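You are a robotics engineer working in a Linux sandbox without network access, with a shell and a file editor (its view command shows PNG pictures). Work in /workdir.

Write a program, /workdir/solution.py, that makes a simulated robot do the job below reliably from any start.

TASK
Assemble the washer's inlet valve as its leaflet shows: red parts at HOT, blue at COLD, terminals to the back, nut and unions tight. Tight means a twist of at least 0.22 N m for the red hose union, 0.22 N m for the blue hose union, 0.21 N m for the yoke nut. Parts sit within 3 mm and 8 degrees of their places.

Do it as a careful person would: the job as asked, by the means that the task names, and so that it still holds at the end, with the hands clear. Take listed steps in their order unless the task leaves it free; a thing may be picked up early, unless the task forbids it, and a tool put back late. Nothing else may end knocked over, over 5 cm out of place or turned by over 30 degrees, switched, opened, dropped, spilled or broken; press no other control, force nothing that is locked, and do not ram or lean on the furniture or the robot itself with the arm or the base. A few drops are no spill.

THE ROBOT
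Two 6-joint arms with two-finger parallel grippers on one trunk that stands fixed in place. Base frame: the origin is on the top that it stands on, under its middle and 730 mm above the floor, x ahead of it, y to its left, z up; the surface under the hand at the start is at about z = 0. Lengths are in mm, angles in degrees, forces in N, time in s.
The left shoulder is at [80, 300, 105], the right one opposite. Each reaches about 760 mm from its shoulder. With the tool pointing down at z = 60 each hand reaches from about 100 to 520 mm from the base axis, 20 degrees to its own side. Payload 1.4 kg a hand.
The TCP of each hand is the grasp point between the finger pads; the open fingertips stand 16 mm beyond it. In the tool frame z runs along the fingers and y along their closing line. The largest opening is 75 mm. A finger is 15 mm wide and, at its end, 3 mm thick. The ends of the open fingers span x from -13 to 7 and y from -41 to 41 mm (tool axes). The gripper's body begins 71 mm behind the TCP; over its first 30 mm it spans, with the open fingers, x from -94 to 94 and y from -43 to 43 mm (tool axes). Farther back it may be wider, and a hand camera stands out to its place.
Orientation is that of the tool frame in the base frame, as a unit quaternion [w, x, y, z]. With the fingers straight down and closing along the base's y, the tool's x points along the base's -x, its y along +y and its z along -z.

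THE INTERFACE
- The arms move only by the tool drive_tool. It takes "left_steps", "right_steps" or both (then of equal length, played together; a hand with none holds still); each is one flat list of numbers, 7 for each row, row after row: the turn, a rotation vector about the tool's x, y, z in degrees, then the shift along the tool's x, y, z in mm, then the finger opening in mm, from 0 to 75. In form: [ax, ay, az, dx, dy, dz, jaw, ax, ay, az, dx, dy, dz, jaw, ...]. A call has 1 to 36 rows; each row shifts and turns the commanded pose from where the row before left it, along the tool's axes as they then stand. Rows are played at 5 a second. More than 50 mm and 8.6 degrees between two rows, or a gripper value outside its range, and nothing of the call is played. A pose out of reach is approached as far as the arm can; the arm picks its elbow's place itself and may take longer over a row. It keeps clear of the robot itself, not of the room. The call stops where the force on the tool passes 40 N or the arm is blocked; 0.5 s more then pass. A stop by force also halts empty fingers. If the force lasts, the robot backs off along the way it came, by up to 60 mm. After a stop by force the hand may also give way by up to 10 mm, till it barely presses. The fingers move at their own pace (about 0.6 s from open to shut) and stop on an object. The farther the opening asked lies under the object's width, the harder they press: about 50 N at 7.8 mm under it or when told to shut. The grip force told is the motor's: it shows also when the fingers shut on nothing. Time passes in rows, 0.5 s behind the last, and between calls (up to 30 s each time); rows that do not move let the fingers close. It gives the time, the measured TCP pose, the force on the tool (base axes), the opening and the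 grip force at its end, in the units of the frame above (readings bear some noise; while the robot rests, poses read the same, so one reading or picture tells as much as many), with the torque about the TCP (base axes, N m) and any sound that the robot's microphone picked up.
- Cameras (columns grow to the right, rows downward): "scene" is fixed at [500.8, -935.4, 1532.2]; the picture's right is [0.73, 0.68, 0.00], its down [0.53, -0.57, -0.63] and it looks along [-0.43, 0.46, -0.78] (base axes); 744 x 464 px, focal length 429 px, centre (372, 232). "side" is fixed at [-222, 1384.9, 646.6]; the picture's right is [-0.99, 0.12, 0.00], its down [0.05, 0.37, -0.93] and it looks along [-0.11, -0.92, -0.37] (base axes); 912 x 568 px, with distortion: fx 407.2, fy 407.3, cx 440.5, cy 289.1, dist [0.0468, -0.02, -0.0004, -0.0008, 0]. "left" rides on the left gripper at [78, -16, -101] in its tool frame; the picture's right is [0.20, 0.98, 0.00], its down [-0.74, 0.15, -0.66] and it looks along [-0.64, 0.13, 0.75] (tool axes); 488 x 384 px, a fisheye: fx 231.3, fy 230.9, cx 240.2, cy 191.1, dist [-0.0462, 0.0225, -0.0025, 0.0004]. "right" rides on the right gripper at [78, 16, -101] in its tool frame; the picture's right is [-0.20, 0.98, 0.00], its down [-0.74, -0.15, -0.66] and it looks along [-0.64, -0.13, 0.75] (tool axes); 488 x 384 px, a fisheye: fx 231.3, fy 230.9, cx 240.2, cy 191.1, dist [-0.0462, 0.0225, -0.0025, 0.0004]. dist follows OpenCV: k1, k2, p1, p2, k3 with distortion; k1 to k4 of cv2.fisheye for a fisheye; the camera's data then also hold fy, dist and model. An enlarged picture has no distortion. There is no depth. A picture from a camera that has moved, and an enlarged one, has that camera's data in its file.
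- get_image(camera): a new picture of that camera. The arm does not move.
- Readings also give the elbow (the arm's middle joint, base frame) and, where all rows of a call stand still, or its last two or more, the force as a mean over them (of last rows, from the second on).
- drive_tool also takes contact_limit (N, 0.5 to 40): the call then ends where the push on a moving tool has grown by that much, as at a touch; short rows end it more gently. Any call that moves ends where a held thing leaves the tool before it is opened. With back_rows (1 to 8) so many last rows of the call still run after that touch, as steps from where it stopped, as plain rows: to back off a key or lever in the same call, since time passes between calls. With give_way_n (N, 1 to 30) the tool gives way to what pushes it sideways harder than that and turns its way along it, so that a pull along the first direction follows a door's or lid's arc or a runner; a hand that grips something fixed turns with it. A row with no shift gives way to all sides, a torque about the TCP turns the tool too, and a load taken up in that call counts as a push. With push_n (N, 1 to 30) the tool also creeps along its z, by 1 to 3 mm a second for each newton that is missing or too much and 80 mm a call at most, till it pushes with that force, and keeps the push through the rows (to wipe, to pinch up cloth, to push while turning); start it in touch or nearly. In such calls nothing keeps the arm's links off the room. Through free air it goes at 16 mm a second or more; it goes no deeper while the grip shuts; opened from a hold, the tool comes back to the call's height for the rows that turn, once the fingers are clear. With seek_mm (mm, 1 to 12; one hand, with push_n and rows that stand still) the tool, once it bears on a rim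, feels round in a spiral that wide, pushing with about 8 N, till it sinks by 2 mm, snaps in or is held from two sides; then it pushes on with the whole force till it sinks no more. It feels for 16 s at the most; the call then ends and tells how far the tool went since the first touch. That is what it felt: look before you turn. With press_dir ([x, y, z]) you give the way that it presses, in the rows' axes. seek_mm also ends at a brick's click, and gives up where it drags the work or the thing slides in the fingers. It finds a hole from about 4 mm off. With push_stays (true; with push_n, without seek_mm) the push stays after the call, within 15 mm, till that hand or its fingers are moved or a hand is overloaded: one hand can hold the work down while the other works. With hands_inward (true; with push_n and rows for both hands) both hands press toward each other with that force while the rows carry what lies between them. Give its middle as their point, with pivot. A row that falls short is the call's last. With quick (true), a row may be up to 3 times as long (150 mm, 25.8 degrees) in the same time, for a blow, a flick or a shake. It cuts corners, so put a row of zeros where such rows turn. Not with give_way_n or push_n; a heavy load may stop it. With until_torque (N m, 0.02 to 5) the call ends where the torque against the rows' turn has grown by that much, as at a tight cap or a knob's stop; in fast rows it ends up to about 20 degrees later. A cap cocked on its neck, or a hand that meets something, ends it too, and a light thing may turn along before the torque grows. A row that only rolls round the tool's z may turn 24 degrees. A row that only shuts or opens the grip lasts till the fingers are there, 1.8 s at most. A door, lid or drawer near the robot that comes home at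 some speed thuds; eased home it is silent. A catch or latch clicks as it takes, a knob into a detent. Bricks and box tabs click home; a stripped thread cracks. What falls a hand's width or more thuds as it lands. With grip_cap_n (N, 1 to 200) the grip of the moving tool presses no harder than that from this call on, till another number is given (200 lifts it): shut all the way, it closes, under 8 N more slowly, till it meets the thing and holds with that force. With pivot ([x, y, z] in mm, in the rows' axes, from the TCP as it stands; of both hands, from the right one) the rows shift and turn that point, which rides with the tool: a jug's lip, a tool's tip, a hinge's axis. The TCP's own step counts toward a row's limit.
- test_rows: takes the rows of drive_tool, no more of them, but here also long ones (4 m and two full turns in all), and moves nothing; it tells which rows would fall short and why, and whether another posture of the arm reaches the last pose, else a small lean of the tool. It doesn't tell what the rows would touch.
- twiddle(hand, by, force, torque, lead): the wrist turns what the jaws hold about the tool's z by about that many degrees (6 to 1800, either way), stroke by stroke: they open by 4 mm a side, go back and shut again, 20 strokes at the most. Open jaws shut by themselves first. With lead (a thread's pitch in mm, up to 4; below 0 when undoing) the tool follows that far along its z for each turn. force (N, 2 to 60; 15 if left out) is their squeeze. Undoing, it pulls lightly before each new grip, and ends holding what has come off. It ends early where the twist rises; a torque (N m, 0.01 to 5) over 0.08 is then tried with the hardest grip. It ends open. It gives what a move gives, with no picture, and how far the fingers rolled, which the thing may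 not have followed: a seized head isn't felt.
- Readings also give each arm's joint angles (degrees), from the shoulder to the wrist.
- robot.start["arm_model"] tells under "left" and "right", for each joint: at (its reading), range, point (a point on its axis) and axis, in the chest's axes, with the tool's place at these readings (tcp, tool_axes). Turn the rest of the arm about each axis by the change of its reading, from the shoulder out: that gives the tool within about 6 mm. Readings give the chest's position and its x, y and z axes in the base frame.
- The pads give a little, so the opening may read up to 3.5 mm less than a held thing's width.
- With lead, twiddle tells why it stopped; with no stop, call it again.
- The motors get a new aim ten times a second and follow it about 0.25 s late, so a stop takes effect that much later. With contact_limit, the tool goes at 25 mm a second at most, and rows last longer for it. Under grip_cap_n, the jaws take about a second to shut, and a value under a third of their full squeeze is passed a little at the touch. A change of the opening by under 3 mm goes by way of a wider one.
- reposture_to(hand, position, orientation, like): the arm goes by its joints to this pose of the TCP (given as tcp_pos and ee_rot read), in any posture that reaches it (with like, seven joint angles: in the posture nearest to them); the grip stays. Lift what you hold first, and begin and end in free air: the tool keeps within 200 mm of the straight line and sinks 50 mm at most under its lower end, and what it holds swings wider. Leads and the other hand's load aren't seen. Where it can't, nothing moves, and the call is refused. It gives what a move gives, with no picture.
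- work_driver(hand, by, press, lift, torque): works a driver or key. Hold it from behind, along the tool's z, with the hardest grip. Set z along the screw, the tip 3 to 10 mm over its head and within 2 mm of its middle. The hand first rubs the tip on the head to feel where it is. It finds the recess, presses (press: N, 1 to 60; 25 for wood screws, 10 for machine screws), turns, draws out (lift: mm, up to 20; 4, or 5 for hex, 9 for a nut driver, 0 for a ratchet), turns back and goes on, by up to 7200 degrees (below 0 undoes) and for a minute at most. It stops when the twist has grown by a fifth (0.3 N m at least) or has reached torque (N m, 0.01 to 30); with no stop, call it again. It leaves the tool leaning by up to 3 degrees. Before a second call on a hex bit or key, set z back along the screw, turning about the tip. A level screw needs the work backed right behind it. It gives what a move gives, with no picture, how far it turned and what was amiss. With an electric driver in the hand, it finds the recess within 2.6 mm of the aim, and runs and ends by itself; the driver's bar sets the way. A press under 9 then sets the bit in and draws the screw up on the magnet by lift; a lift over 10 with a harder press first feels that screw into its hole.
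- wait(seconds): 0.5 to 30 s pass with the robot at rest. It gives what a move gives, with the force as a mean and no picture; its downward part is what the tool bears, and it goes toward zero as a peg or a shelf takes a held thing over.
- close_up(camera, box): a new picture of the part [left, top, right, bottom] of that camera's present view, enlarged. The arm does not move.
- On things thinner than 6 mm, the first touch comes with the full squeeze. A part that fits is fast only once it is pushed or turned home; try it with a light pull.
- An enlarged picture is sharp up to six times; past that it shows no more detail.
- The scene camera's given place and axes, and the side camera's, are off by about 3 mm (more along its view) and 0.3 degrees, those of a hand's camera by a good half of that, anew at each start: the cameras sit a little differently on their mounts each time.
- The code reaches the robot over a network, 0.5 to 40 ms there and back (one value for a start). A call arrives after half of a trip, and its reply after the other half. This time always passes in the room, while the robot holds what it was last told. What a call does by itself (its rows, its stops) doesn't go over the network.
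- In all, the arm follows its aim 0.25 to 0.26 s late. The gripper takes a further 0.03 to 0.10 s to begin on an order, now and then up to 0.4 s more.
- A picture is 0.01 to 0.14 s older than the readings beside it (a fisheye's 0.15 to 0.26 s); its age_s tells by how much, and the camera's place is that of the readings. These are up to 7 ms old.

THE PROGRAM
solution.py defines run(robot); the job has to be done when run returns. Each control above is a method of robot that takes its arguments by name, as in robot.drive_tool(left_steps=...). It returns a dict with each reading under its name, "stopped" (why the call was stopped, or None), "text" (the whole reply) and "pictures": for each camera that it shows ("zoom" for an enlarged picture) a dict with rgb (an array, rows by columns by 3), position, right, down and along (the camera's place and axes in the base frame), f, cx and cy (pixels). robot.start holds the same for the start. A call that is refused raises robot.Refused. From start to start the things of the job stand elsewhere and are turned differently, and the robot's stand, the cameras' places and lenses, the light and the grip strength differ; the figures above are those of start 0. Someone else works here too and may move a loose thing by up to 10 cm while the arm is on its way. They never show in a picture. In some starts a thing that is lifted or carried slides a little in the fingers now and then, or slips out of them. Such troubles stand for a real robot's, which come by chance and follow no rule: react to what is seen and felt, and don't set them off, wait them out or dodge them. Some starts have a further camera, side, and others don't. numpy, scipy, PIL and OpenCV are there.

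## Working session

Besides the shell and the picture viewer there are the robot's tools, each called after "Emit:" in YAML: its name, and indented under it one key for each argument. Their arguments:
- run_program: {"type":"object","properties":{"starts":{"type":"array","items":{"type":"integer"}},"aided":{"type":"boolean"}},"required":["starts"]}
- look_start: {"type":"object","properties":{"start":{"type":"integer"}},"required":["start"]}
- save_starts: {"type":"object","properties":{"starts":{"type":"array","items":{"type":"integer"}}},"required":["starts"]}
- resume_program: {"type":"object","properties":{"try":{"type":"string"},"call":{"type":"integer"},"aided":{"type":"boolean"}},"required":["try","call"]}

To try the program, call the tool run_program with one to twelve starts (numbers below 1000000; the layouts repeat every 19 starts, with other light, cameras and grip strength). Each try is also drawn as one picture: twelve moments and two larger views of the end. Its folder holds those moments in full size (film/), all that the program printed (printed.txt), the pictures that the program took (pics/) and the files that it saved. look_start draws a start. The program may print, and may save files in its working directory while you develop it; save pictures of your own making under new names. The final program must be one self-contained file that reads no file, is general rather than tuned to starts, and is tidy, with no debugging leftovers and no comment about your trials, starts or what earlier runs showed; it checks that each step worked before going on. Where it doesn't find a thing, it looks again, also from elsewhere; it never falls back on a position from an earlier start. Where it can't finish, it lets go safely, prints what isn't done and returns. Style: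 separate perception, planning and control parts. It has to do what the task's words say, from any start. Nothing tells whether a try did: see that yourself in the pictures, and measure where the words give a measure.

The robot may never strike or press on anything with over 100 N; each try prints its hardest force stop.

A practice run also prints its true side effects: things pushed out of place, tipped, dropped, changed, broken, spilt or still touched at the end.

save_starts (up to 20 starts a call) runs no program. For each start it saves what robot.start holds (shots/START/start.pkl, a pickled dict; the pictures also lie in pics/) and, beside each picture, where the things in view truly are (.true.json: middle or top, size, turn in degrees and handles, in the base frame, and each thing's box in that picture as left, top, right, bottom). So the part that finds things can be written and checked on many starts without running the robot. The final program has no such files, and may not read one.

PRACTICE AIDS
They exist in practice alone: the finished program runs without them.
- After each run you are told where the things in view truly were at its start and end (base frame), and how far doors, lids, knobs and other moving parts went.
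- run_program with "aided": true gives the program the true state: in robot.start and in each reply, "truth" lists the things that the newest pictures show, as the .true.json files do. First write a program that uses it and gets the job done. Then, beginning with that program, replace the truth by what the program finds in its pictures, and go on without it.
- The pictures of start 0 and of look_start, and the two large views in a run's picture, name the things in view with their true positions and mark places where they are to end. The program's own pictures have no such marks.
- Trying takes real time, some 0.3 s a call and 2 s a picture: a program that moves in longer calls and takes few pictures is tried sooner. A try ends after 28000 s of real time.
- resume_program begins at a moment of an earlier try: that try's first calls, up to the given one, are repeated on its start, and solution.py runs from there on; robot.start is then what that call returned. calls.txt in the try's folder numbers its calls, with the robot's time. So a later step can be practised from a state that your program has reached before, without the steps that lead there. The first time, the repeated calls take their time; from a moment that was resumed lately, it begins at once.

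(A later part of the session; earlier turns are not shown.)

```bash
cd /workdir; cat runs/025_start4/out.txt | cut -c1-200 | tail -120
```

```text
    fit get_bearings valve [0] 0.78 [ 17.01 -11.26 -14.31   3.19   1.26   4.53]
    fit get_bearings valve [0] 0.24 [ -9.38 -33.76 -17.63 -11.88  -5.74  -1.77]
    fit get_bearings valve [1] 0.83 [-2.06 -5.97 -0.56 -0.12  0.39  0.29]
    fit get_bearings valve [2] 0.89 [-0.58 -2.41  0.94 -0.1  -0.11 -0.24]
    fit get_bearings valve [3] 0.88 [ 1.22 -0.1  -0.32  0.02 -0.01 -0.07]
    fit get_bearings valve [4] 0.77 [-0.22 -2.37  3.78 -0.65 -0.59 -0.6 ]
    fit get_bearings valve [5] 0.8 [ 0.68  0.6   0.53  0.29 -0.1   0.11]
    fit get_bearings valve [6] 0.64 [-1.08 -0.72 -0.96  0.19 -0.19 -0.08]
    fit get_bearings valve [7] 0.76 [ 0.38  0.75  0.52  0.15 -0.07  0.09]
    fit get_bearings valve [8] 0.77 [-8.14 -4.27 20.52  4.99 -3.36  4.93]
    fit get_bearings valve [9] 0.82 [-2.36  1.75 -0.43  0.17  0.05  0.04]
    fit get_bearings valve [10] 0.89 [-2.97 -2.12 -7.53 -0.28  0.88 -0.23]
    fit get_bearings valve [11] 0.74 [ 0.16 -1.51 -2.31  0.04 -0.47  0.44]
    fit get_bearings valve [12] 0.74 [-0.65  0.18 -0.48  0.3  -0.41  0.22]
    fit get_bearings valve [13] 0.78 [-1.92  0.16 -1.16 -0.03  0.17 -0.03]
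    fit get_bearings valve [14] 0.86 [-1.28  1.31  0.56  0.07  0.11 -0.09]
    fit get_bearings valve [15] 0.79 [ 0.15  1.62  0.49  0.26 -0.06  0.07]
    recognise 17 [ 304. -171.   22.] ('yoke nut', array([ 302.1, -173.3,   12.9]), 0, 0.86) 3.3s
    recognise 18 [ 196. -215.   22.] ('red coil', array([ 168.1, -229.2,    1.3]), 0, 0.61) 22.2s
    recognise 19 [ 282. -462.   22.] ('plunger guide', array([ 275. , -433.7,   11.8]), 1, 0.6) 1.3s
    recognise 20 [ 287. -285.   22.] ('hose washer', array([ 271.8, -287. ,   20.1]), 0, 0.76) 3.0s
    recognise 22 [ 504. -233.   22.] None 10.3s
    recognise 24 [ 216. -107.   22.] ('strainer', array([ 208.7, -114.1,   10.8]), 0, 0.42) 7.3s
    recognise 25 [284. -83.  22.] ('plunger', array([287.1, -78.1,  16.4]), 84, 0.35) 3.4s
    recognise 29 [ 330. -431.   22.] ('red hose union', array([ 337.4, -428. ,   11.2]), 1, 0.63) 19.9s
    recognise 30 [ 508. -404.   22.] ('diaphragm', array([ 508.6, -401.1,   11.6]), 1, 0.78) 3.7s
    recognise 31 [ 360. -377.   22.] None 4.4s
    recognise 32 [ 453. -361.   22.] None 4.7s
    recognise 33 [ 374. -391.   22.] None 21.4s
    recognise 36 [276. -61.  22.] ('coil yoke', array([277.3, -19.3,  19.9]), 0, 0.85) 6.4s
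    recognise 37 [208.  37.  22.] ('strainer', array([202. ,  28.5,   1.4]), 0, 0.66) 6.5s
    recognise 40 [ 285. -274.   22.] ('hose washer', array([ 272.5, -284.9,   19.8]), 0, 0.75) 4.7s
    recognise 43 [ 181. -519.   22.] None 2.9s
    recognise 45 [ 536. -385.   22.] ('diaphragm', array([ 514.2, -399.7,   12. ]), 0, 0.76) 11.4s
    recognise 47 [563. 259.  22.] ('plunger guide', array([552.6, 270.8,  11.5]), 0, 0.63) 7.4s
    recognise 48 [ 492. -116.   22.] None 6.9s
    recognise 51 [555. 105.  22.] ('plunger', array([566.2, 109.8,   4.6]), 90, 0.47) 9.6s
    recognise 53 [ 488. -120.   22.] None 9.5s
    recognise 54 [ 523. -233.   22.] ('plunger', array([ 513.1, -235.2,   11.3]), 0, 0.61) 6.3s
    recognise 56 [ 376. -379.   22.] None 21.2s
    recognise 58 [236. 146.  22.] ('diaphragm', array([230.1, 146.2,  12.7]), 0, 0.71) 39.0s
    recognise 59 [318. 164.  22.] ('plunger', array([304.2, 145.6,  12.3]), 0, 0.72) 1.1s
    recognise 61 [ 231. -110.   22.] ('strainer', array([ 209.1, -113.9,   12. ]), 0, 0.59) 6.4s
    recognise 62 [308.  84.  22.] ('hose washer', array([292. ,  92.8,  20. ]), 0, 0.8) 4.8s
    recognise 65 [259. 226.  22.] ('blue hose union', array([260. , 217. ,  10.6]), 0, 0.58) 26.3s
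    recognise 66 [440. 311.  22.] ('blue coil', array([457.5, 310.4,  12.2]), 0, 0.54) 31.8s
    recognise 67 [318. 157.  22.] ('plunger', array([303.9, 146.6,  11.8]), 1, 0.79) 0.5s
    recognise 68 [294. 112.  22.] ('hose washer', array([290.9,  96.3,  20.6]), 0, 0.73) 3.5s
    recognise 69 [387. 179.  22.] None 4.9s
    recognise 70 [483. 144.  22.] None 5.1s
    recognise 73 [283. 235.  22.] ('blue hose union', array([260.3, 217.1,  11.7]), 0, 0.61) 14.1s
   survey done; missing [] 18 call 104 t 263.7 real 618 cpu 256 pics 74
== diaphragm at HOT call 104 t 263.7 real 618 cpu 256 pics 74
   plan right final at [230. 146.  13.] tilt 0 lean 15 stroke 0.0 [72. 44. 62. 54. -3. -3.] [ 34.  38.  65.  63. -14. -53.]
    recognise 74 [230. 146.  20.] ('diaphragm', array([232.1, 149.1,  15.1]), 0, 0.73) 1.1s
   plan right final at [232. 149.  15.] tilt 0 lean 15 stroke 0.0 [72. 45. 59. 55. -3. -3.] [ 34.  38.  65.  63. -14. -53.]
    fit pick diaphragm [75] 0.54 [-2.2   0.39  0.75  0.32  0.05 -0.15]
     line pick [ 0.55  0.2  -0.1   0.13 -0.03  0.2 ] F [1.5 5.4 0.7] M [-0.07 -0.02  0.02] w 44.1 ff 0.0
     shut F [0.6 4.3 1.3] M [-0.03 -0.01 -0.01] w 24.5 ff 26.5
diaphragm at HOT: the grip failed
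    recognise 77 [234. 147.  22.] ('diaphragm', array([229.8, 147.6,  12.2]), 0, 0.74) 10.2s
   survey done; missing [] 18 call 118 t 347.7 real 656 cpu 264 pics 78
   survey done; missing [] 18 call 118 t 347.7 real 656 cpu 264 pics 78
   survey done; missing [] 18 call 118 t 347.7 real 656 cpu 264 pics 78
   survey done; missing [] 18 call 118 t 347.7 real 656 cpu 264 pics 78
== diaphragm at HOT call 118 t 347.7 real 656 cpu 264 pics 78
   plan right final at [230. 148.  12.] tilt 0 lean 15 stroke 0.0 [72. 44. 62. 54. -3. -3.] [ 34.  38.  65.  63. -14. -53.]
    recognise 78 [230. 148.  20.] ('diaphragm', array([231.1, 150. ,  14.6]), 0, 0.72) 0.9s
   plan right final at [231. 150.  15.] tilt 0 lean 15 stroke 0.0 [72. 45. 60. 55. -3. -3.] [ 34.  38.  65.  63. -14. -53.]
    fit pick diaphragm [79] 0.55 [-2.38  0.24  1.62  0.12 -0.08  0.1 ]
     line pick [-0.31  0.25 -0.07 -0.24  0.19  0.11] F [1.5 5.7 0.3] M [-0.02  0.04 -0.01] w 44.5 ff 0.0
     shut F [-1.4 -4.1  0. ] M [0. 0. 0.] w 15.2 ff 26.7
    fit check_load diaphragm [80] 0.29 [-1.44 -4.1   4.5  -3.54 -1.16 -0.31]
diaphragm at HOT: it is not in the hand as it should be
Traceback (most recent call last):
  File "solution.py", line 2052, in run
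    try: _run(Spy(robot))
         ~~~~^^^^^^^^^^^^
  File "solution.py", line 1951, in run
    job.do()
    ~~~~~~^^
  File "solution.py", line 1839, in do
    self.recover(step)
    ~~~~~~~~~~~~^^^^^^
  File "solution.py", line 1986, in wrapped
    r = method(self, *a, **k)
  File "solution.py", line 1932, in recover
    self.hands.free(arm)
    ~~~~~~~~~~~~~~~^^^^^
  File "solution.py", line 1733, in free
    tool = plan_set_down(arm, self.bench, self.station.relief(arm))
  File "solution.py", line 1261, in plan_set_down
    good &= hand_clearance(relief, arm.side, tools, arm.opening + JAW_PLAY, headroom=-2) >= 2
            ~~~~~~~~~~~~~~^^^^^^^^^^^^^^^^^^^^^^^^^^^^^^^^^^^^^^^^^^^^^^^^^^^^^^^^^^^^^^
  File "solution.py", line 1039, in hand_clearance
    return np.minimum(relief.clearance(tools, tips, headroom), 1.5 * relief.clearance(tools, body) - 4)
                      ~~~~~~~~~~~~~~~~^^^^^^^^^^^^^^^^^^^^^^^
  File "solution.py", line 301, in clearance
    tight = z < self.levels[margin][x, y] + min(margin, headroom)
                ~~~~~~~~~~~~~~~~~~~~~~~~~~^~~~~~~~~~~~~~~~~~~~~~~
OverflowError: Python integer -2 out of bounds for uint8

end call 129 t 370.1 real 677 cpu 265 pics 81
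```

```bash
cd /workdir; cat runs/025_start5/out.txt | cut -c1-170 | sed -n '17,400p'
```

```text
    fit get_bearings valve [10] 0.76 [-1.03  2.47  0.97  0.18 -0.02  0.36]
    fit get_bearings valve [11] 0.75 [ 1.63 -0.67  1.25 -0.14 -0.4   0.29]
    fit get_bearings valve [12] 0.7 [-1.07  1.99  0.58  0.35 -0.19  0.33]
    fit get_bearings valve [13] 0.87 [-1.11  2.34  1.11  0.41  0.08 -0.01]
    fit get_bearings valve [14] 0.79 [-0.66  1.35  1.44  0.48 -0.19 -0.11]
    fit get_bearings valve [15] 0.89 [ 0.65 -0.07  0.2   0.01 -0.03 -0.14]
    recognise 17 [346. 392.  22.] ('blue hose union', array([347.1, 395.2,  13.1]), 0, 0.74) 22.3s
    recognise 18 [306. 292.  22.] ('plunger guide', array([300.7, 287.1,  13.6]), 0, 0.59) 2.1s
    recognise 19 [319. 466.  22.] ('plunger', array([317.8, 455.9,  12. ]), 0, 0.64) 0.9s
    recognise 20 [242. 434.  22.] ('blue coil', array([260.8, 406.9,  14. ]), 0, 0.7) 8.4s
    recognise 21 [261. 261.  22.] ('hose washer', array([244.7, 260.3,  20.9]), 0, 0.73) 4.2s
    recognise 22 [338. 350.  22.] None 21.3s
    recognise 23 [352. 364.  22.] None 20.5s
    recognise 24 [432. 318.  22.] None 4.2s
    recognise 25 [353. 344.  22.] None 21.7s
    recognise 27 [507. 450.  22.] ('strainer', array([487.2, 441.2,  11.7]), 1, 0.59) 1.3s
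    recognise 31 [251.  27.  22.] ('yoke nut', array([250.7,  29.7,  12.8]), 0, 0.87) 4.2s
    recognise 32 [180. 204.  22.] ('diaphragm', array([177.9, 202.3,  13. ]), 0, 0.79) 6.8s
    recognise 33 [184. 107.  22.] ('coil yoke', array([234.8, 144.3,  17.5]), 0, 0.87) 12.1s
    recognise 34 [261. 253.  22.] ('hose washer', array([244.3, 259.5,  20.5]), 0, 0.85) 5.0s
    recognise 37 [337. 360.  22.] ('blue hose union', array([346.1, 394.4,  12.6]), 0, 0.85) 27.1s
    recognise 38 [266.  46.  22.] ('yoke nut', array([249.8,  29.9,  13.1]), 0, 0.87) 5.4s
    recognise 39 [110. 228.  22.] None 4.6s
    recognise 40 [199. 115.  22.] ('strainer', array([184.8, 102.9,  14.8]), 13, 0.46) 6.8s
    recognise 41 [110. 270.  22.] ('yoke nut', array([122.4, 288. ,   8.3]), 65, 0.46) 3.7s
    recognise 42 [463.  83.  22.] None 7.3s
    recognise 43 [110. 343.  22.] None 2.0s
    recognise 44 [270.  33.  22.] ('yoke nut', array([250. ,  29.8,  14.6]), 2, 0.83) 4.4s
    recognise 45 [323. 288.  22.] ('plunger guide', array([300. , 286. ,  12.7]), 0, 0.65) 2.5s
    recognise 46 [110. 324.  22.] None 3.8s
    recognise 51 [342. 350.  22.] None 19.1s
    recognise 52 [446. 322.  22.] None 7.1s
    recognise 53 [372. 414.  22.] ('blue hose union', array([347.2, 396.1,  13. ]), 0, 0.67) 10.8s
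    recognise 54 [357. 351.  22.] None 16.9s
    recognise 56 [506. 460.  22.] ('strainer', array([486.9, 440.7,  12.6]), 0, 0.72) 4.5s
    recognise 61 [ 263. -113.   22.] ('hose washer', array([ 246.3, -120.2,   20.1]), 0, 0.83) 3.5s
    recognise 62 [ 355. -197.   22.] None 3.7s
    recognise 64 [156. -65.  22.] ('diaphragm', array([147.3, -67.4,  -0.2]), 0, 0.72) 8.1s
    recognise 65 [ 69. -16.  22.] None 1.9s
    recognise 66 [265.  46.  22.] ('yoke nut', array([250.6,  29.9,  12.5]), 0, 0.68) 4.0s
    recognise 68 [ 530. -263.   22.] ('red coil', array([ 534. , -246.5,   -1.7]), 0, 0.78) 33.5s
    recognise 69 [ 416. -303.   22.] ('plunger guide', array([ 402.5, -263.2,   10. ]), 0, 0.64) 1.3s
    recognise 70 [ 414. -196.   22.] ('plunger', array([ 415.1, -204.3,   11.3]), 0, 0.72) 6.3s
    recognise 71 [ 443. -165.   22.] None 6.2s
    recognise 73 [448. 187.  22.] None 9.3s
    recognise 74 [464.  85.  22.] None 9.7s
    recognise 76 [ 191. -206.   22.] ('red hose union', array([ 195.2, -209.8,   11.5]), 0, 0.66) 26.4s
    recognise 77 [ 110. -330.   22.] None 2.3s
    recognise 78 [ 481. -358.   22.] None 2.6s
    recognise 80 [ 490. -144.   22.] None 8.4s
    recognise 81 [ 494. -262.   22.] ('red coil', array([ 529.4, -249.3,   -2. ]), 0, 0.55) 25.7s
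   survey done; missing [] 17 call 112 t 339.9 real 753 cpu 337 pics 84
== diaphragm at HOT call 112 t 339.9 real 753 cpu 337 pics 84
   plan left final at [178. 202.  13.] tilt 0 lean 0 stroke 0.0 [-31. -15. 138.  58.   1. -29.] [-22.  26.  86.  69.   1. -97.]
    recognise 84 [178. 202.  20.] ('diaphragm', array([175.9, 202.4,  13.1]), 0, 0.79) 0.5s
    recognise 85 [208. 187.  22.] ('plunger', array([229.3, 179.5,  17.1]), 94, 0.72) 5.2s
   plan left final at [176. 202.  13.] tilt 0 lean 0 stroke 0.0 [-31. -15. 138.  59.   1. -29.] [-22.  26.  86.  69.   1. -97.]
    fit pick diaphragm [86] 0.61 [ 0.07 -0.2   0.27  0.01  0.42  2.22]
     line pick [ 0.17  0.1  -0.59  0.52  0.33 -0.17] F [ 0.4 -1.8  0. ] M [-0.01 -0.02  0.  ] w 44.0 ff 0.0
     shut F [-2.3  1.5  0. ] M [ 0.02 -0.02 -0.02] w 15.1 ff 26.5
    fit check_load diaphragm [87] 0.43 [-0.64 -0.22  1.18 -0.46  0.83 -0.63]
    anchor right 88 [ 0.22 -0.29 -0.54 -0.33  0.03  0.12] 
    anchor left 89 [-0.19 -0.93  0.15 -0.09  0.22  0.01] 
    fit insert diaphragm [89, 88] 0.58 [ 0.15  0.8  -1.06  0.34 -0.38  0.11]
     line insert [ 0.29  0.3  -0.47  0.22  0.2   0.  ] F [0.3 0.5 1.4] M [0.01 0.01 0.01] w 15.1 ff 26.1
     line insert [ 0.46  0.32 -0.93  0.17 -0.12  0.  ] F [ 2.7 -1.4  0.4] M [0.01 0.01 0.01] w 15.1 ff 26.4
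     line insert [-0.44  0.02 -0.15  0.19  0.04 -0.  ] F [ 3.1 -1.   0.4] M [ 0.01  0.01 -0.01] w 15.1 ff 25.9
     line insert [-0.55  0.57 -0.45 -0.19  0.17  0.16] F [ 3.4 -2.3  0.4] M [0.03 0.   0.01] w 15.1 ff 26.7
     line insert [ 0.1  -0.88  3.27 -0.3  -0.06 -0.16] F [ 1.1 -0.4  5.5] M [0.04 0.   0.02] w 15.1 ff 26.2
     press [-0.61 -0.79 -0.61] F [2.8 0.8 7.4] M [-0.01  0.02 -0.05] w 15.1 ff 25.8
    anchor right 90 [-0.11  0.04 -0.05 -0.02  0.03  0.02] 
    anchor left 91 [ 1.12  1.23  0.65  0.01 -0.08  0.28] 
    fit insert diaphragm [91, 90] 0.59 [ 0.13 -0.07  0.05  0.16 -0.48 -0.03]
    anchor right 92 [-0.03  0.13 -0.11  0.01 -0.02  0.03] 
    anchor left 93 [ 0.11 -0.38 -0.93  0.03  0.02 -0.05] 
    fit install diaphragm [93, 92] 0.72 [ 0.36 -0.48  0.42 -0.55 -0.24 -0.42]
   seated at [ 0.36 -0.48  0.42 -0.63  0.15 74.84]
    TRUE [('diaphragm', [399.0, 109.0, 48.0], 120.0, 0, [40.0, 56.0]), ('valve body', [372.0, 70.0, 60.0], -90.0, 0, [12.0, 109.0])]
== diaphragm at COLD call 138 t 433.9 real 802 cpu 346 pics 94
   plan left final at [147. -67.  -0.] tilt 0 lean 10 stroke 0.0 [-75.  25.  95.  56.  -8. -59.] [-39.  39.  65.  69.   6.  36.]
    recognise 94 [147. -67.   7.] ('diaphragm', array([147.3, -67.8,   1.1]), 0, 0.75) 0.5s
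   plan left final at [147. -68.   1.] tilt 0 lean 10 stroke 0.0 [-75.  26.  94.  54.  -6. -44.] [-39.  39.  65.  69.   6.  36.]
    recognise 95 [147. -68.   9.] ('diaphragm', array([146. , -69.1,   1.8]), 1, 0.75) 0.5s
    fit pick diaphragm [96] 0.61 [-0.93  1.76 -0.21  0.11  0.25  2.51]
     line pick [ 0.21 -0.02  0.87  0.18  0.24 -0.07] F [-0.3  0.2  1.3] M [-0.01 -0.03 -0.03] w 44.7 ff 0.0
     shut F [ 0.5 -4.7  3.2] M [ 0.03 -0.02  0.01] w 15.2 ff 25.9
    fit check_load diaphragm [97] 0.47 [-0.97 -0.02  1.36 -0.89  0.87  0.28]
    anchor right 98 [-0.18  0.38 -0.02 -0.26 -0.05  0.23] 
    anchor left 99 [ 0.58  0.16 -0.72  0.15 -0.02 -0.05] 
    fit insert diaphragm [99, 98] 0.5 [ 0.69 -1.47 -1.55 -0.35 -0.22  0.02]
     line insert [ 0.   -0.71 -0.52 -0.06 -0.03 -0.48] F [ 6.7 -3.4  0.9] M [ 0.    0.04 -0.03] w 15.2 ff 26.3
     line insert [-0.61  0.12 -0.71 -0.06 -0.03  0.  ] F [ 4.1 -2.7  1.6] M [0.04 0.01 0.03] w 15.2 ff 25.9
     line insert [ 0.5   0.65  0.51 -0.14 -0.1   0.25] F [ 0.4  1.1 -0.3] M [0.03 0.02 0.04] w 15.2 ff 25.9
     line insert [ 1.   -0.44  1.51 -0.2  -0.19 -0.09] F [-2.7  2.7 -1.5] M [0.01 0.03 0.04] w 15.2 ff 26.4
     line insert [-0.3   0.11  2.2  -0.13 -0.1  -0.  ] F [ 3.6 -3.   9.1] M [ 0.06  0.08 -0.01] w 15.2 ff 26.2
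     press [0.  0.1 0. ] F [ 4.1 -2.   7.7] M [ 0.04  0.09 -0.04] w 15.2 ff 26.0
    anchor right 100 [ 0.12  0.   -0.06  0.02  0.03 -0.03] 
    anchor left 101 [ 0.18 -0.42  1.23 -0.17 -0.18  0.17] 
    fit insert diaphragm [101, 100] 0.59 [ 0.19 -0.02 -0.01 -0.13 -0.31  0.04]
    anchor right 102 [ 0.05 -0.01 -0.08  0.01  0.   -0.01] 
    anchor left 103 [-0.14  0.5  -0.53  0.1   0.25  0.03] 
    fit install diaphragm [103, 102] 0.67 [ 0.1  -0.25  0.52  0.13  0.08 -0.23]
   seated at [  0.1   -0.25   0.52   0.09   0.12 -44.78]
    TRUE [('diaphragm', [399.0, 109.0, 48.0], 120.0, 0, [40.0, 56.0]), ('diaphragm', [399.0, 30.0, 48.0], -101.0, 0, [40.0, 56.0]), ('valve body', [372.0, 70.0, 60.0], -9
== plunger at HOT call 166 t 467.4 real 849 cpu 351 pics 104
   plan left final at [318. 456.  12.] tilt 0 lean 10 stroke 0.0 [ 31.  10. 113.  49.   0.   3.] [-28.  28.  80.  65.  -4. -27.]
    recognise 104 [318. 456.  26.] ('plunger', array([316.6, 456.7,  11.9]), 0, 0.68) 0.2s
   plan left final at [317. 457.  12.] tilt 0 lean 10 stroke 0.0 [ 31.   9. 113.  49.   0.   3.] [-28.  28.  80.  65.  -4. -27.]
    fit pick plunger [105] 0.77 [-0.48  0.32  0.5   0.02  0.14 -1.91]
     line pick [-0.09  0.21 -0.21  0.02 -0.01  0.3 ] F [0.6 0.7 0.7] M [-0.03  0.03  0.03] w 38.0 ff 0.0
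     shut F [1.8 0.5 2.4] M [0.   0.02 0.  ] w 8.7 ff 32.6
    fit check_load plunger [106] 0.78 [-0.02  0.11  0.13 -0.03  0.05 -0.02]
    anchor right 107 [ 0.06 -0.15 -0.02 -0.01  0.04 -0.06] 
    anchor left 108 [-0.29 -0.96 -0.04  0.09  0.09 -0.09] 
    fit check_base diaphragm [108, 107] 0.77 [-0.04  0.02  0.05  0.57  0.63 -0.2 ]
    anchor right 109 [ 0.07  0.08 -0.06 -0.   -0.   -0.01] 
    anchor left 110 [-0.16 -0.01  0.15 -0.03 -0.01 -0.  ] 
    fit insert plunger [110, 109] 0.82 [ 0.09  0.04 -0.06  0.08 -0.1   0.03]
     line insert [-0.26  0.02  0.16 -0.11 -0.17  0.35] F [ 0.2 -1.3  1.2] M [-0.02  0.04  0.01] w 8.7 ff 32.9
     line insert [-0.64  0.65 -0.69  0.11  0.28  0.14] F [-0.2 -0.2  1.5] M [-0.01  0.   -0.01] w 8.7 ff 32.8
     line insert [ 0.46  0.38 -0.71  0.11  0.4   0.  ] F [-3.4  1.5 -0.9] M [-0.04  0.04  0.03] w 8.7 ff 33.3
     line insert [ 0.25  0.18 -1.31  0.34  0.28 -0.09] F [ 3.6 -2.3  0.7] M [-0.02  0.03 -0.06] w 8.7 ff 32.7
     line insert [-0.2   0.42  2.6  -0.01 -0.51  0.08] F [ 4.3 -0.7  5.8] M [0.02 0.01 0.  ] w 8.7 ff 32.3
     press [-0.    0.01 -0.29] F [ 3.5 -1.3  7.6] M [ 0.02 -0.01  0.  ] w 8.7 ff 32.5
    anchor right 111 [-0.01  0.04 -0.02  0.02 -0.01  0.01] 
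    anchor left 112 [ 0.5  -0.27  0.23  0.   -0.17 -0.03] 
    fit insert plunger [112, 111] 0.75 [-0.25 -0.05  0.21 -0.01  0.04  0.02]
    anchor right 113 [ 0.02 -0.05 -0.06 -0.02  0.04 -0.03] 
    anchor left 114 [-0.05 -0.06 -0.66  0.01  0.12  0.02] 
    fit install plunger [114, 113] 0.75 [ 0.1  -0.85  0.06 -1.8   0.62 -0.31]
   seated at [  0.1   -0.85   0.06  -1.92   0.14 -30.5 ]
    TRUE [('plunger', [399.0, 110.0, 62.0], 150.0, 0, [48.0, 76.0]), ('valve body', [372.0, 70.0, 60.0], -90.0, 0, [12.0, 109.0])]
== plunger at COLD call 192 t 494.6 real 888 cpu 352 pics 115
   plan right final at [ 415. -204.   11.] tilt 0 lean 20 stroke 0.0 [ 16.  14. 108.  39.   2.   5.] [45. 39. 63. 62. 10. 29.]
    recognise 115 [ 415. -204.   25.] ('plunger', array([ 413.6, -209.6,   10.8]), 0, 0.7) 0.4s
    recognise 116 [ 436. -157.   22.] None 4.0s
   plan right final at [ 414. -210.   11.] tilt 0 lean 20 stroke 0.0 [ 15.  14. 109.  39.   2.   4.] [45. 39. 62. 62. 10. 29.]
    fit pick plunger [117] 0.71 [-0.2   0.31  0.   -0.06  0.33 -0.55]
     line pick [ 1.4  -0.7   0.36 -0.01 -0.43  0.21] F [-0.4 -0.9  1.2] M [0.   0.01 0.01] w 38.5 ff 0.0
     line pick [ 0.33  0.54 -1.46 -0.13 -0.1   0.08] F [-2.1 -0.9  0.3] M [ 0.04 -0.02  0.02] w 38.5 ff 0.1
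     line pick [ 0.53 -0.59 -0.27  0.01  0.04 -0.13] F [-2.2 -1.1 -1.3] M [-0.04 -0.03  0.01] w 38.5 ff 0.1
     line pick [ 0.52  0.02 -0.06  0.   -0.09 -0.01] F [0.9 1.2 0.4] M [ 0.   -0.05  0.02] w 38.5 ff 0.0
     shut F [ 1.5 -0.1 -0.1] M [0.   0.   0.02] w 8.6 ff 30.9
    fit check_load plunger [118] 0.77 [ 0.1   0.09  0.46  0.1  -0.04 -0.15]
    anchor left 119 [ 0.68 -1.24  0.19 -0.12 -0.08 -0.01] 
    anchor right 120 [-1.    1.3  -1.84 -0.38  0.02  0.19] 
    fit check_base diaphragm [120, 119] 0.69 [-0.15 -0.03 -0.08 -0.01  0.5  -0.03]
    anchor left 121 [ 0.02 -0.06 -0.04 -0.01 -0.01 -0.  ] 
    anchor right 122 [-0.02 -0.    0.04  0.01 -0.02  0.01] 
    fit insert plunger [122, 121] 0.71 [-0.03 -0.09 -0.1  -0.05  0.12 -0.05]
     line insert [-0.01  0.55  0.29 -0.2   0.11 -0.4 ] F [4.  3.3 1.3] M [-0.04  0.03  0.03] w 8.6 ff 30.2
     line insert [ 1.01 -0.64 -0.46  0.19 -0.07 -0.17] F [2.7 2.8 1.1] M [-0.02  0.06 -0.02] w 8.6 ff 30.3
     line insert [ 0.08  0.66  1.63  0.18 -0.3   0.22] F [-2.6 -1.6 -0.8] M [-0.01  0.   -0.02] w 8.6 ff 30.5
     line insert [-0.7  -1.02 -0.79 -0.18 -0.11 -0.06] F [-0.1  0.7 -0.5] M [0.01 0.05 0.01] w 8.6 ff 30.6
     line insert [ 0.13 -1.79  8.23  0.06 -0.09 -0.07] F [-3.7 -4.1  8.3] M [-0.04  0.06  0.01] w 8.6 ff 30.5
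     press [ 0.49  0.08 -0.08] F [-4.  -2.5  8.3] M [-0.07  0.04 -0.01] w 8.6 ff 30.2
    anchor left 123 [-0.12 -0.09  0.19 -0.01  0.   -0.03] 
    anchor right 124 [ 0.76 -0.28  2.26  0.03 -0.28 -0.13] 
    fit insert plunger [124, 123] 0.62 [-0.1   0.04  0.23  0.   -0.37 -0.04]
     line insert [ 0.75 -0.05 -4.36 -0.58 -0.13  0.1 ] F [-4.9 -5.7 -0.2] M [ 0.02 -0.08  0.  ] w 8.6 ff 29.8
     line insert [ 0.17  0.73 -1.64 -0.04  0.16 -0.01] F [-3.  -3.2 -1.6] M [-0.05 -0.03 -0.02] w 8.6 ff 30.3
     line insert [-0.09  0.8  -2.05  0.03  0.41  0.12] F [2.5 4.  1.5] M [-0.06  0.01 -0.01] w 8.6 ff 30.4
     line insert [-0.51 -0.49 -0.63  0.06  0.3  -0.11] F [ 1.8  1.  -0.8] M [-0.01 -0.02 -0.03] w 8.6 ff 30.4
     line insert [-1.08  1.04  4.17  0.22 -0.25  0.14] F [2.5 2.8 6.7] M [-0.02  0.08  0.  ] w 8.6 ff 30.7
     press [ 0.1   0.39 -0.29] F [0.6 2.1 6.6] M [-0.05  0.09  0.02] w 8.6 ff 30.8
    anchor left 125 [-0.09 -0.06  0.15 -0.01 -0.04 -0.  ] 
    anchor right 126 [ 1.23 -1.05 -0.63  0.15  0.19 -0.18] 
    fit insert plunger [126, 125] 0.68 [ 0.07 -0.16 -0.12 -0.29  0.09 -0.02]
    anchor left 127 [-0.03 -0.07  0.01 -0.01 -0.01 -0.02] 
    anchor right 128 [-0.73  0.52 -0.89 -0.1  -0.    0.12] 
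    fit install plunger [128, 127] 0.75 [ 0.4   0.42 -0.02 -0.25  0.03  0.5 ]
   seated at [ 0.4   0.42 -0.02 -0.25  0.03  0.52]
    TRUE [('plunger', [399.0, 110.0, 62.0], 150.0, 0, [48.0, 76.0]), ('plunger', [399.0, 30.0, 62.0], -33.0, 0, [48.0, 76.0]), ('valve body', [372.0, 70.0, 60.0], -90.0, 
== plunger guide at HOT call 231 t 535.3 real 953 cpu 361 pics 129
   plan left final at [300. 286.  13.] tilt 0 lean 15 stroke 0.0 [ -3.  -9. 130.  45.  -1.  -2.] [-29.  23.  86.  59.  -7. -28.]
    recognise 129 [300. 286.  36.] ('plunger guide', array([299.7, 287.2,  12.3]), 1, 0.55) 0.6s
   plan left final at [300. 287.  12.] tilt 1 lean 15 stroke 0.0 [ -3.  -9. 131.  45.   3.  12.] [-29.  23.  86.  59.  -7. -28.]
    recognise 130 [299. 287.  36.] ('plunger guide', array([300. , 287.7,  11.9]), 1, 0.55) 0.6s
    fit pick plunger guide [131] 0.57 [-0.84  0.21  1.01 -0.33 -0.08 -0.67]
     line pick [ 0.36  0.34 -0.66 -0.22  0.04 -0.11] F [ 0.2 -0.7 -0.1] M [0.02 0.02 0.05] w 50.0 ff 0.1
     shut F [ 0.2 -0.3  0.6] M [ 0.    0.01 -0.01] w 21.7 ff 31.0
    fit check_load plunger guide [132] 0.5 [ 1.05 -0.02 -1.06  0.43  0.39 -0.2 ]
    anchor right 133 [-0.52 -0.15 -0.24 -0.24  0.2   0.13] 
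    anchor left 134 [-0.59 -0.91 -0.26  0.04  0.13 -0.05] 
    fit check_base plunger [134, 133] 0.73 [ 0.37  0.69 -0.21  0.97 -0.12  0.03]
    anchor right 135 [ 0.16  0.5  -0.33  0.01 -0.05 -0.05] 
    anchor left 136 [-0.34  0.02  0.42 -0.15 -0.06 -0.1 ] 
    fit insert plunger guide [136, 135] 0.54 [ 0.18  0.15 -0.39  0.24  0.36 -0.11]
     line insert [ 0.07 -1.14  0.44  0.05  0.09  0.15] F [ 1.7 -1.6  0.8] M [-0.01  0.02  0.  ] w 21.7 ff 31.1
     line insert [ 0.37  0.51 -0.75  0.13 -0.02  0.24] F [ 3.1 -2.7  1.1] M [0.02 0.06 0.01] w 21.7 ff 31.2
     line insert [-0.54  0.64 -0.15  0.15 -0.02 -0.11] F [-0.4  0.  -0.1] M [ 0.02  0.04 -0.02] w 21.7 ff 31.2
     line insert [ 0.55  0.25  1.08 -0.1  -0.26  0.08] F [ 1.9 -1.3  0.6] M [0.02 0.04 0.  ] w 21.7 ff 30.5
     line insert [ 0.27  0.08  2.2  -0.19 -0.37 -0.13] F [ 3.  -1.5  9.2] M [ 0.09  0.07 -0.01] w 21.7 ff 30.6
     press [0. 0. 0.] F [ 2.3 -1.7  8.8] M [ 0.07  0.07 -0.03] w 21.6 ff 31.3
    anchor right 137 [-0.44 -0.54  0.63  0.    0.03  0.05] 
    anchor left 138 [ 1.13 -0.19  0.39  0.21 -0.02  0.17] 
    fit insert plunger guide [138, 137] 0.57 [-0.24 -0.15  0.44 -0.13 -0.35  0.16]
    anchor right 139 [-0.05  0.04  0.04 -0.    0.01  0.01] 
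    anchor left 140 [-0.75  0.   -0.82 -0.03  0.04 -0.13] 
    fit install plunger guide [140, 139] 0.56 [ 1.17 -0.33  0.09  0.06 -0.23  3.44]
   seated at [ 1.17 -0.33  0.09  0.03 -0.23 18.27]
    TRUE [('plunger guide', [400.0, 110.0, 71.0], -111.0, 0, [48.0, 94.0]), ('valve body', [372.0, 70.0, 60.0], -90.0, 0, [12.0, 109.0])]
== plunger guide at COLD call 260 t 565.6 real 996 cpu 366 pics 141
   plan right final at [ 403. -263.   10.] tilt 0 lean 20 stroke 0.0 [  7.   9. 114.  38.  -1.  -5.] [ 43.  39.  62.  63. -10. -30.]
    recognise 141 [ 403. -263.   33.] ('plunger guide', array([ 399.5, -267. ,   10.8]), 0, 0.57) 0.3s
   plan right final at [ 400. -267.   11.] tilt 0 lean 20 stroke 0.0 [  7.   8. 114.  38.   4.   9.] [ 43.  39.  61.  63. -10. -30.]
    recognise 142 [ 399. -267.   34.] ('plunger guide', array([ 400.1, -267.8,   10.9]), 0, 0.55) 0.3s
    fit pick plunger guide [143] 0.5 [-0.65  0.87 -0.14  0.11 -0.42 -2.48]
     line pick [ 0.31  0.17  0.14 -0.    0.36  0.26] F [ 1.1 -0.3  1.8] M [0.03 0.07 0.05] w 50.0 ff 0.0
     shut F [0.8 0.3 1.5] M [-0.01  0.05 -0.01] w 21.7 ff 26.5
    fit check_load plunger guide [144] 0.41 [ 1.34 -0.1  -1.79  0.35  1.34  0.05]
    anchor left 145 [ 0.81 -1.28  0.48 -0.09 -0.26 -0.09] 
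    anchor right 146 [-1.28  0.16 -1.08 -0.46  0.44  0.22] 
    fit check_base plunger [146, 145] 0.65 [-0.1  -0.04 -0.01  0.33 -0.03 -0.11]
    anchor left 147 [ 0.05 -0.02  0.04 -0.01  0.    0.  ] 
    anchor right 148 [ 0.02  0.02 -0.07  0.04 -0.06  0.01] 
    fit insert plunger guide [148, 147] 0.52 [ 0.   -0.5   0.52  0.18 -0.44  0.11]
     line insert [-0.36 -0.08  2.15 -0.33 -0.19  0.22] F [-3.  -3.1 -2.5] M [-0.03 -0.01  0.02] w 21.6 ff 26.7
     line insert [ 0.05  0.66 -0.15 -0.04  0.13  0.23] F [0.5 0.6 0.9] M [-0.05  0.03 -0.02] w 21.6 ff 26.0
     line insert [-0.4  -0.09 -1.81  0.24 -0.21 -0.14] F [4.8 4.6 1.6] M [-0.06  0.02 -0.04] w 21.7 ff 26.0
     line insert [ 1.53  1.4   2.38  0.49 -0.18  0.09] F [-4.8 -3.1 -1.3] M [-0.02 -0.05  0.01] w 21.6 ff 26.5
     line insert [-0.46  0.4   5.09  0.43 -0.09  0.01] F [ 1.5  0.7 10.6] M [-0.05 -0.06  0.02] w 21.7 ff 26.4
     press [-1.4  -0.71 -3.41] F [-0.3 -0.4  4.7] M [-0.05 -0.01  0.02] w 21.7 ff 26.2
    anchor left 149 [-0.13  0.15  0.35  0.03 -0.05  0.01] 
    anchor right 150 [ 1.43  0.81  2.25  0.33 -0.52 -0.07] 
    fit insert plunger guide [150, 149] 0.5 [ 0.45  0.53 -0.7  -0.54 -0.07 -0.09]
    anchor left 151 [-0.05  0.01  0.05  0.01  0.01  0.01] 
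    anchor right 152 [-0.29 -0.68 -1.68 -0.08  0.16 -0.08] 
    fit install plunger guide [152, 151] 0.54 [-1.   -0.14  0.21  0.27 -0.34  0.19]
   seated at [-1.   -0.14  0.21  0.01 -0.47 74.99]
    TRUE [('plunger guide', [400.0, 110.0, 71.0], -111.0, 0, [48.0, 94.0]), ('plunger guide', [398.0, 30.0, 71.0], -31.0, 0, [48.0, 94.0]), ('valve body', [372.0, 70.0, 6
== coil at HOT call 289 t 597.4 real 1042 cpu 372 pics 153
   plan right final at [ 529. -249.   -2.] tilt 0 lean 40 stroke 0.0 [16. 38. 77. 54. 40. 73.] [57. 44. 56. 56. 33. 51.]
    recognise 153 [ 533. -256.   15.] ('red coil', array([ 532. , -250.9,   -0.9]), 0, 0.76) 14.8s
    recognise 154 [ 503. -253.   22.] ('red coil', array([ 531.6, -250.6,   -1.3]), 1, 0.57) 22.4s
coil at HOT: there is no way to take it
== coil at HOT call 294 t 644.2 real 1103 cpu 411 pics 155
   plan right staging at [ 532. -251.   -1.] tilt 1 lean 15 stroke 0.0 [  7.  45.  63.  60.  -5. -22.] [ 55.   1. 120.  47.  -8. -33.]
    recognise 155 [ 525. -254.   16.] ('red coil', array([ 533.5, -251.9,    0.3]), 1, 0.64) 14.0s
   plan right staging at [ 533. -252.    0.] tilt 1 lean 15 stroke 0.0 [  6.  44.  64.  59.  -5. -22.] [ 55.   1. 120.  47.  -8. -33.]
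    fit pick red coil [156] 0.54 [-0.35 -0.62 -0.9   0.27 -0.07  0.03]
     line pick [ 0.12  0.02  1.04 -0.03 -0.11  0.  ] F [3.  1.5 0.2] M [-0.05  0.   -0.04] w 65.5 ff 0.0
     shut F [0.5 0.4 0.4] M [-0.02 -0.01  0.02] w 37.6 ff 26.1
    fit check_load red coil [157] 0.46 [ 0.5   0.21 -0.13 -0.17  0.12 -0.06]
      [306] stopped: touch
     line set_down [ 0.07 -0.29  5.75 -0.25 -0.11  0.02] F [-1.8 -1.9 -2. ] M [ 0.03 -0.02  0.  ] w 37.6 ff 25.9
     press [ 0.12 -0.02 -0.38] F [1.6 2.1 4.6] M [-0.01  0.06  0.  ] w 37.6 ff 25.7
   plan left final at [221. -66.  11.] tilt 0 lean 20 stroke 0.0 [-65.  21.  98.  45.   9.  24.] [-30.  19.  91.  54.  -9. -28.]
    recognise 158 [221. -73.  28.] ('red coil', array([221.2, -67.8,  12.5]), 0, 0.82) 15.0s
   plan left final at [221. -68.  13.] tilt 0 lean 20 stroke 0.0 [-65.  20.  97.  44.   9.  24.] [-30.  19.  91.  54.  -9. -28.]
    fit pick red coil [159] 0.68 [-0.7   0.26  0.19 -0.05  0.19 -0.08]
     line pick [ 0.25  0.06  1.1  -0.2   0.2  -0.  ] F [-0.3 -1.2  0.8] M [ 0.02 -0.02  0.  ] w 65.8 ff 0.0
     shut F [0.3 0.6 0.5] M [-0.01  0.03 -0.01] w 37.6 ff 26.6
    fit check_load red coil [160] 0.64 [-0.    0.19 -0.08 -0.12 -0.08 -0.23]
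    anchor right 161 [-0.01  0.35  0.34 -0.19 -0.06  0.22] 
    anchor left 162 [-1.1  -0.97 -0.5  -0.01  0.14 -0.11] 
    fit check_base plunger guide [162, 161] 0.67 [-0.1   0.04  0.16  0.2  -0.01 -1.63]
    anchor right 163 [ 0.13  0.11 -0.04 -0.06  0.06  0.08] 
    anchor left 164 [-0.02  0.02  0.04 -0.03  0.01 -0.02] 
    fit insert red coil [164, 163] 0.7 [ 0.06  0.04 -0.08  0.12  0.16 -0.08]
     line insert [-0.11 -0.18 -0.34 -0.36  0.29  0.08] F [ 3.1 -1.9  0.5] M [ 0.01  0.04 -0.02] w 37.6 ff 26.3
     line insert [-0.53  0.    0.15  0.11  0.16  0.05] F [-0.1  1.4 -2.5] M [-0.04  0.06  0.02] w 37.6 ff 27.0
     line insert [ 0.16  0.34 -0.13  0.09  0.04  0.16] F [-1.6 -0.2 -1.9] M [-0.04  0.05  0.  ] w 37.6 ff 26.7
     line insert [ 1.02  0.05  3.11 -0.14 -0.29  0.12] F [ 2.7 -1.   6.1] M [0.07 0.13 0.02] w 37.6 ff 26.4
     press [-0.1 -0.1 -0.5] F [ 1.7 -0.9  9. ] M [0.05 0.17 0.  ] w 37.6 ff 26.7
    anchor right 165 [-0.16 -0.16  0.02  0.05 -0.1  -0.08] 
    anchor left 166 [ 0.98 -0.62  1.28  0.02 -0.15  0.11] 
    fit insert red coil [166, 165] 0.68 [ 0.08  0.02 -0.    0.02 -0.07 -0.03]
    anchor right 167 [ 0.05  0.05 -0.18  0.03  0.01  0.01] 
    anchor left 168 [-0.58  0.19 -0.98 -0.03  0.11 -0.07] 
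    fit install red coil [168, 167] 0.73 [ 1.96 -0.46  1.03  0.14 -0.23  0.41]
   seated at [ 1.96 -0.46  1.03  0.14 -0.23  0.61]
    TRUE [('red coil', [408.0, 110.0, 69.0], -89.0, 0, [52.0, 87.0]), ('valve body', [372.0, 70.0, 60.0], -90.0, 0, [12.0, 109.0])]
== coil at COLD call 336 t 732.5 real 1222 cpu 446 pics 169
   plan left final at [261. 407.  14.] tilt 0 lean 20 stroke 0.0 [ 30. -17. 136.  43.   8.  23.] [-39.  30.  75.  61. -12. -37.]
    recognise 169 [268. 408.  31.] ('blue coil', array([259. , 408.6,  13.4]), 1, 0.79) 6.8s
    recognise 170 [318. 415.  22.] ('blue coil', array([259.8, 408.7,  13.9]), 1, 0.72) 9.9s
   plan left final at [259. 409.  13.] tilt 1 lean 20 stroke 0.0 [ 30. -17. 137.  43.   7.  23.] [-40.  30.  75.  61. -12. -38.]
    fit pick blue coil [171] 0.8 [ 0.46  0.13 -0.99  0.23  0.42  0.19]
     line pick [ 0.83 -0.13 -0.54 -0.17 -0.1   0.04] F [ 0.2 -0.4  1.3] M [-0.06  0.04  0.  ] w 65.6 ff 0.0
     line pick [ 0.73  0.07 -0.44 -0.17 -0.1   0.04] F [2.3 1.8 1.2] M [ 0.    0.   -0.03] w 65.6 ff 0.1
     shut F [0.4 0.  0.8] M [ 0.04  0.01 -0.01] w 37.7 ff 25.9
    fit check_load blue coil [172] 0.72 [-0.22 -0.24  1.32 -0.21 -0.31 -0.19]
    anchor right 173 [-0.01  0.   -0.21  0.02  0.13 -0.1 ] 
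    anchor left 174 [-0.64 -0.56 -0.66  0.11  0.15 -0.02] 
    fit check_base plunger guide [174, 173] 0.7 [-0.16 -0.11  0.3   0.08 -0.19  0.16]
    anchor right 175 [ 0.07  0.07 -0.06  0.02 -0.01  0.  ] 
    anchor left 176 [ 0.05  0.04 -0.03  0.04 -0.01  0.02] 
    fit insert blue coil [176, 175] 0.67 [-0.09 -0.07  0.02 -0.02  0.03 -0.29]
     line insert [ 0.16 -0.09  0.45  0.36  0.12  0.25] F [ 4.5 -4.   1. ] M [ 0.04  0.04 -0.03] w 37.6 ff 25.9
     line insert [ 0.75  0.25  0.68  0.25 -0.1   0.22] F [ 2.9 -3.5  0.3] M [-0.01  0.04  0.02] w 37.6 ff 26.4
     line insert [-0.26  0.22 -0.6  -0.13  0.01 -0.2 ] F [ 3.9 -4.1  0.5] M [0.07 0.01 0.01] w 37.6 ff 26.0
     line insert [ 0.34  0.32  3.51 -0.17 -0.22  0.03] F [ 3.1 -2.8  5.5] M [ 0.1   0.08 -0.01] w 37.6 ff 25.8
     press [ 0.2   0.21 -0.2 ] F [ 1.2 -2.5  6.4] M [0.07 0.07 0.05] w 37.6 ff 25.9
    anchor right 177 [ 0.01  0.    0.11  0.02  0.   -0.02] 
    anchor left 178 [ 0.33 -1.19  0.78 -0.17 -0.13 -0.32] 
    fit insert blue coil [178, 177] 0.65 [ 0.33  0.19 -0.16  0.11 -0.16  0.02]
    anchor right 179 [ 0.01  0.19 -0.26 -0.02  0.01  0.05] 
    anchor left 180 [-0.38  0.29 -0.08  0.12 -0.01  0.19] 
    fit install blue coil [180, 179] 0.71 [ 1.02 -0.54  1.04  0.23 -0.36 -0.12]
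Traceback (most recent call last):
  File "solution.py", line 2052, in run
    try: _run(Spy(robot))
         ~~~~^^^^^^^^^^^^
  File "solution.py", line 1951, in run
    job.do()
    ~~~~~~^^
  File "solution.py", line 1841, in do
    self.install(step)
    ~~~~~~~~~~~~^^^^^^
  File "solution.py", line 1987, in wrapped
    if after: after(self, r, state, *a, **k)
              ~~~~~^^^^^^^^^^^^^^^^^^^^^^^^^
  File "solution.py", line 2037, in _foot
    def _foot(job, r, _, step): print('   seated at', difference(job.bench.fitted(step).pose, job.bench.seat(step))); true_state(step.kind.name, 'valve body')
                                                                 ^^^^^^^^^^^^^^^^^^^^^^^^^^^
AttributeError: 'NoneType' object has no attribute 'pose'

end call 363 t 779.3 real 1297 cpu 467 pics 181
```

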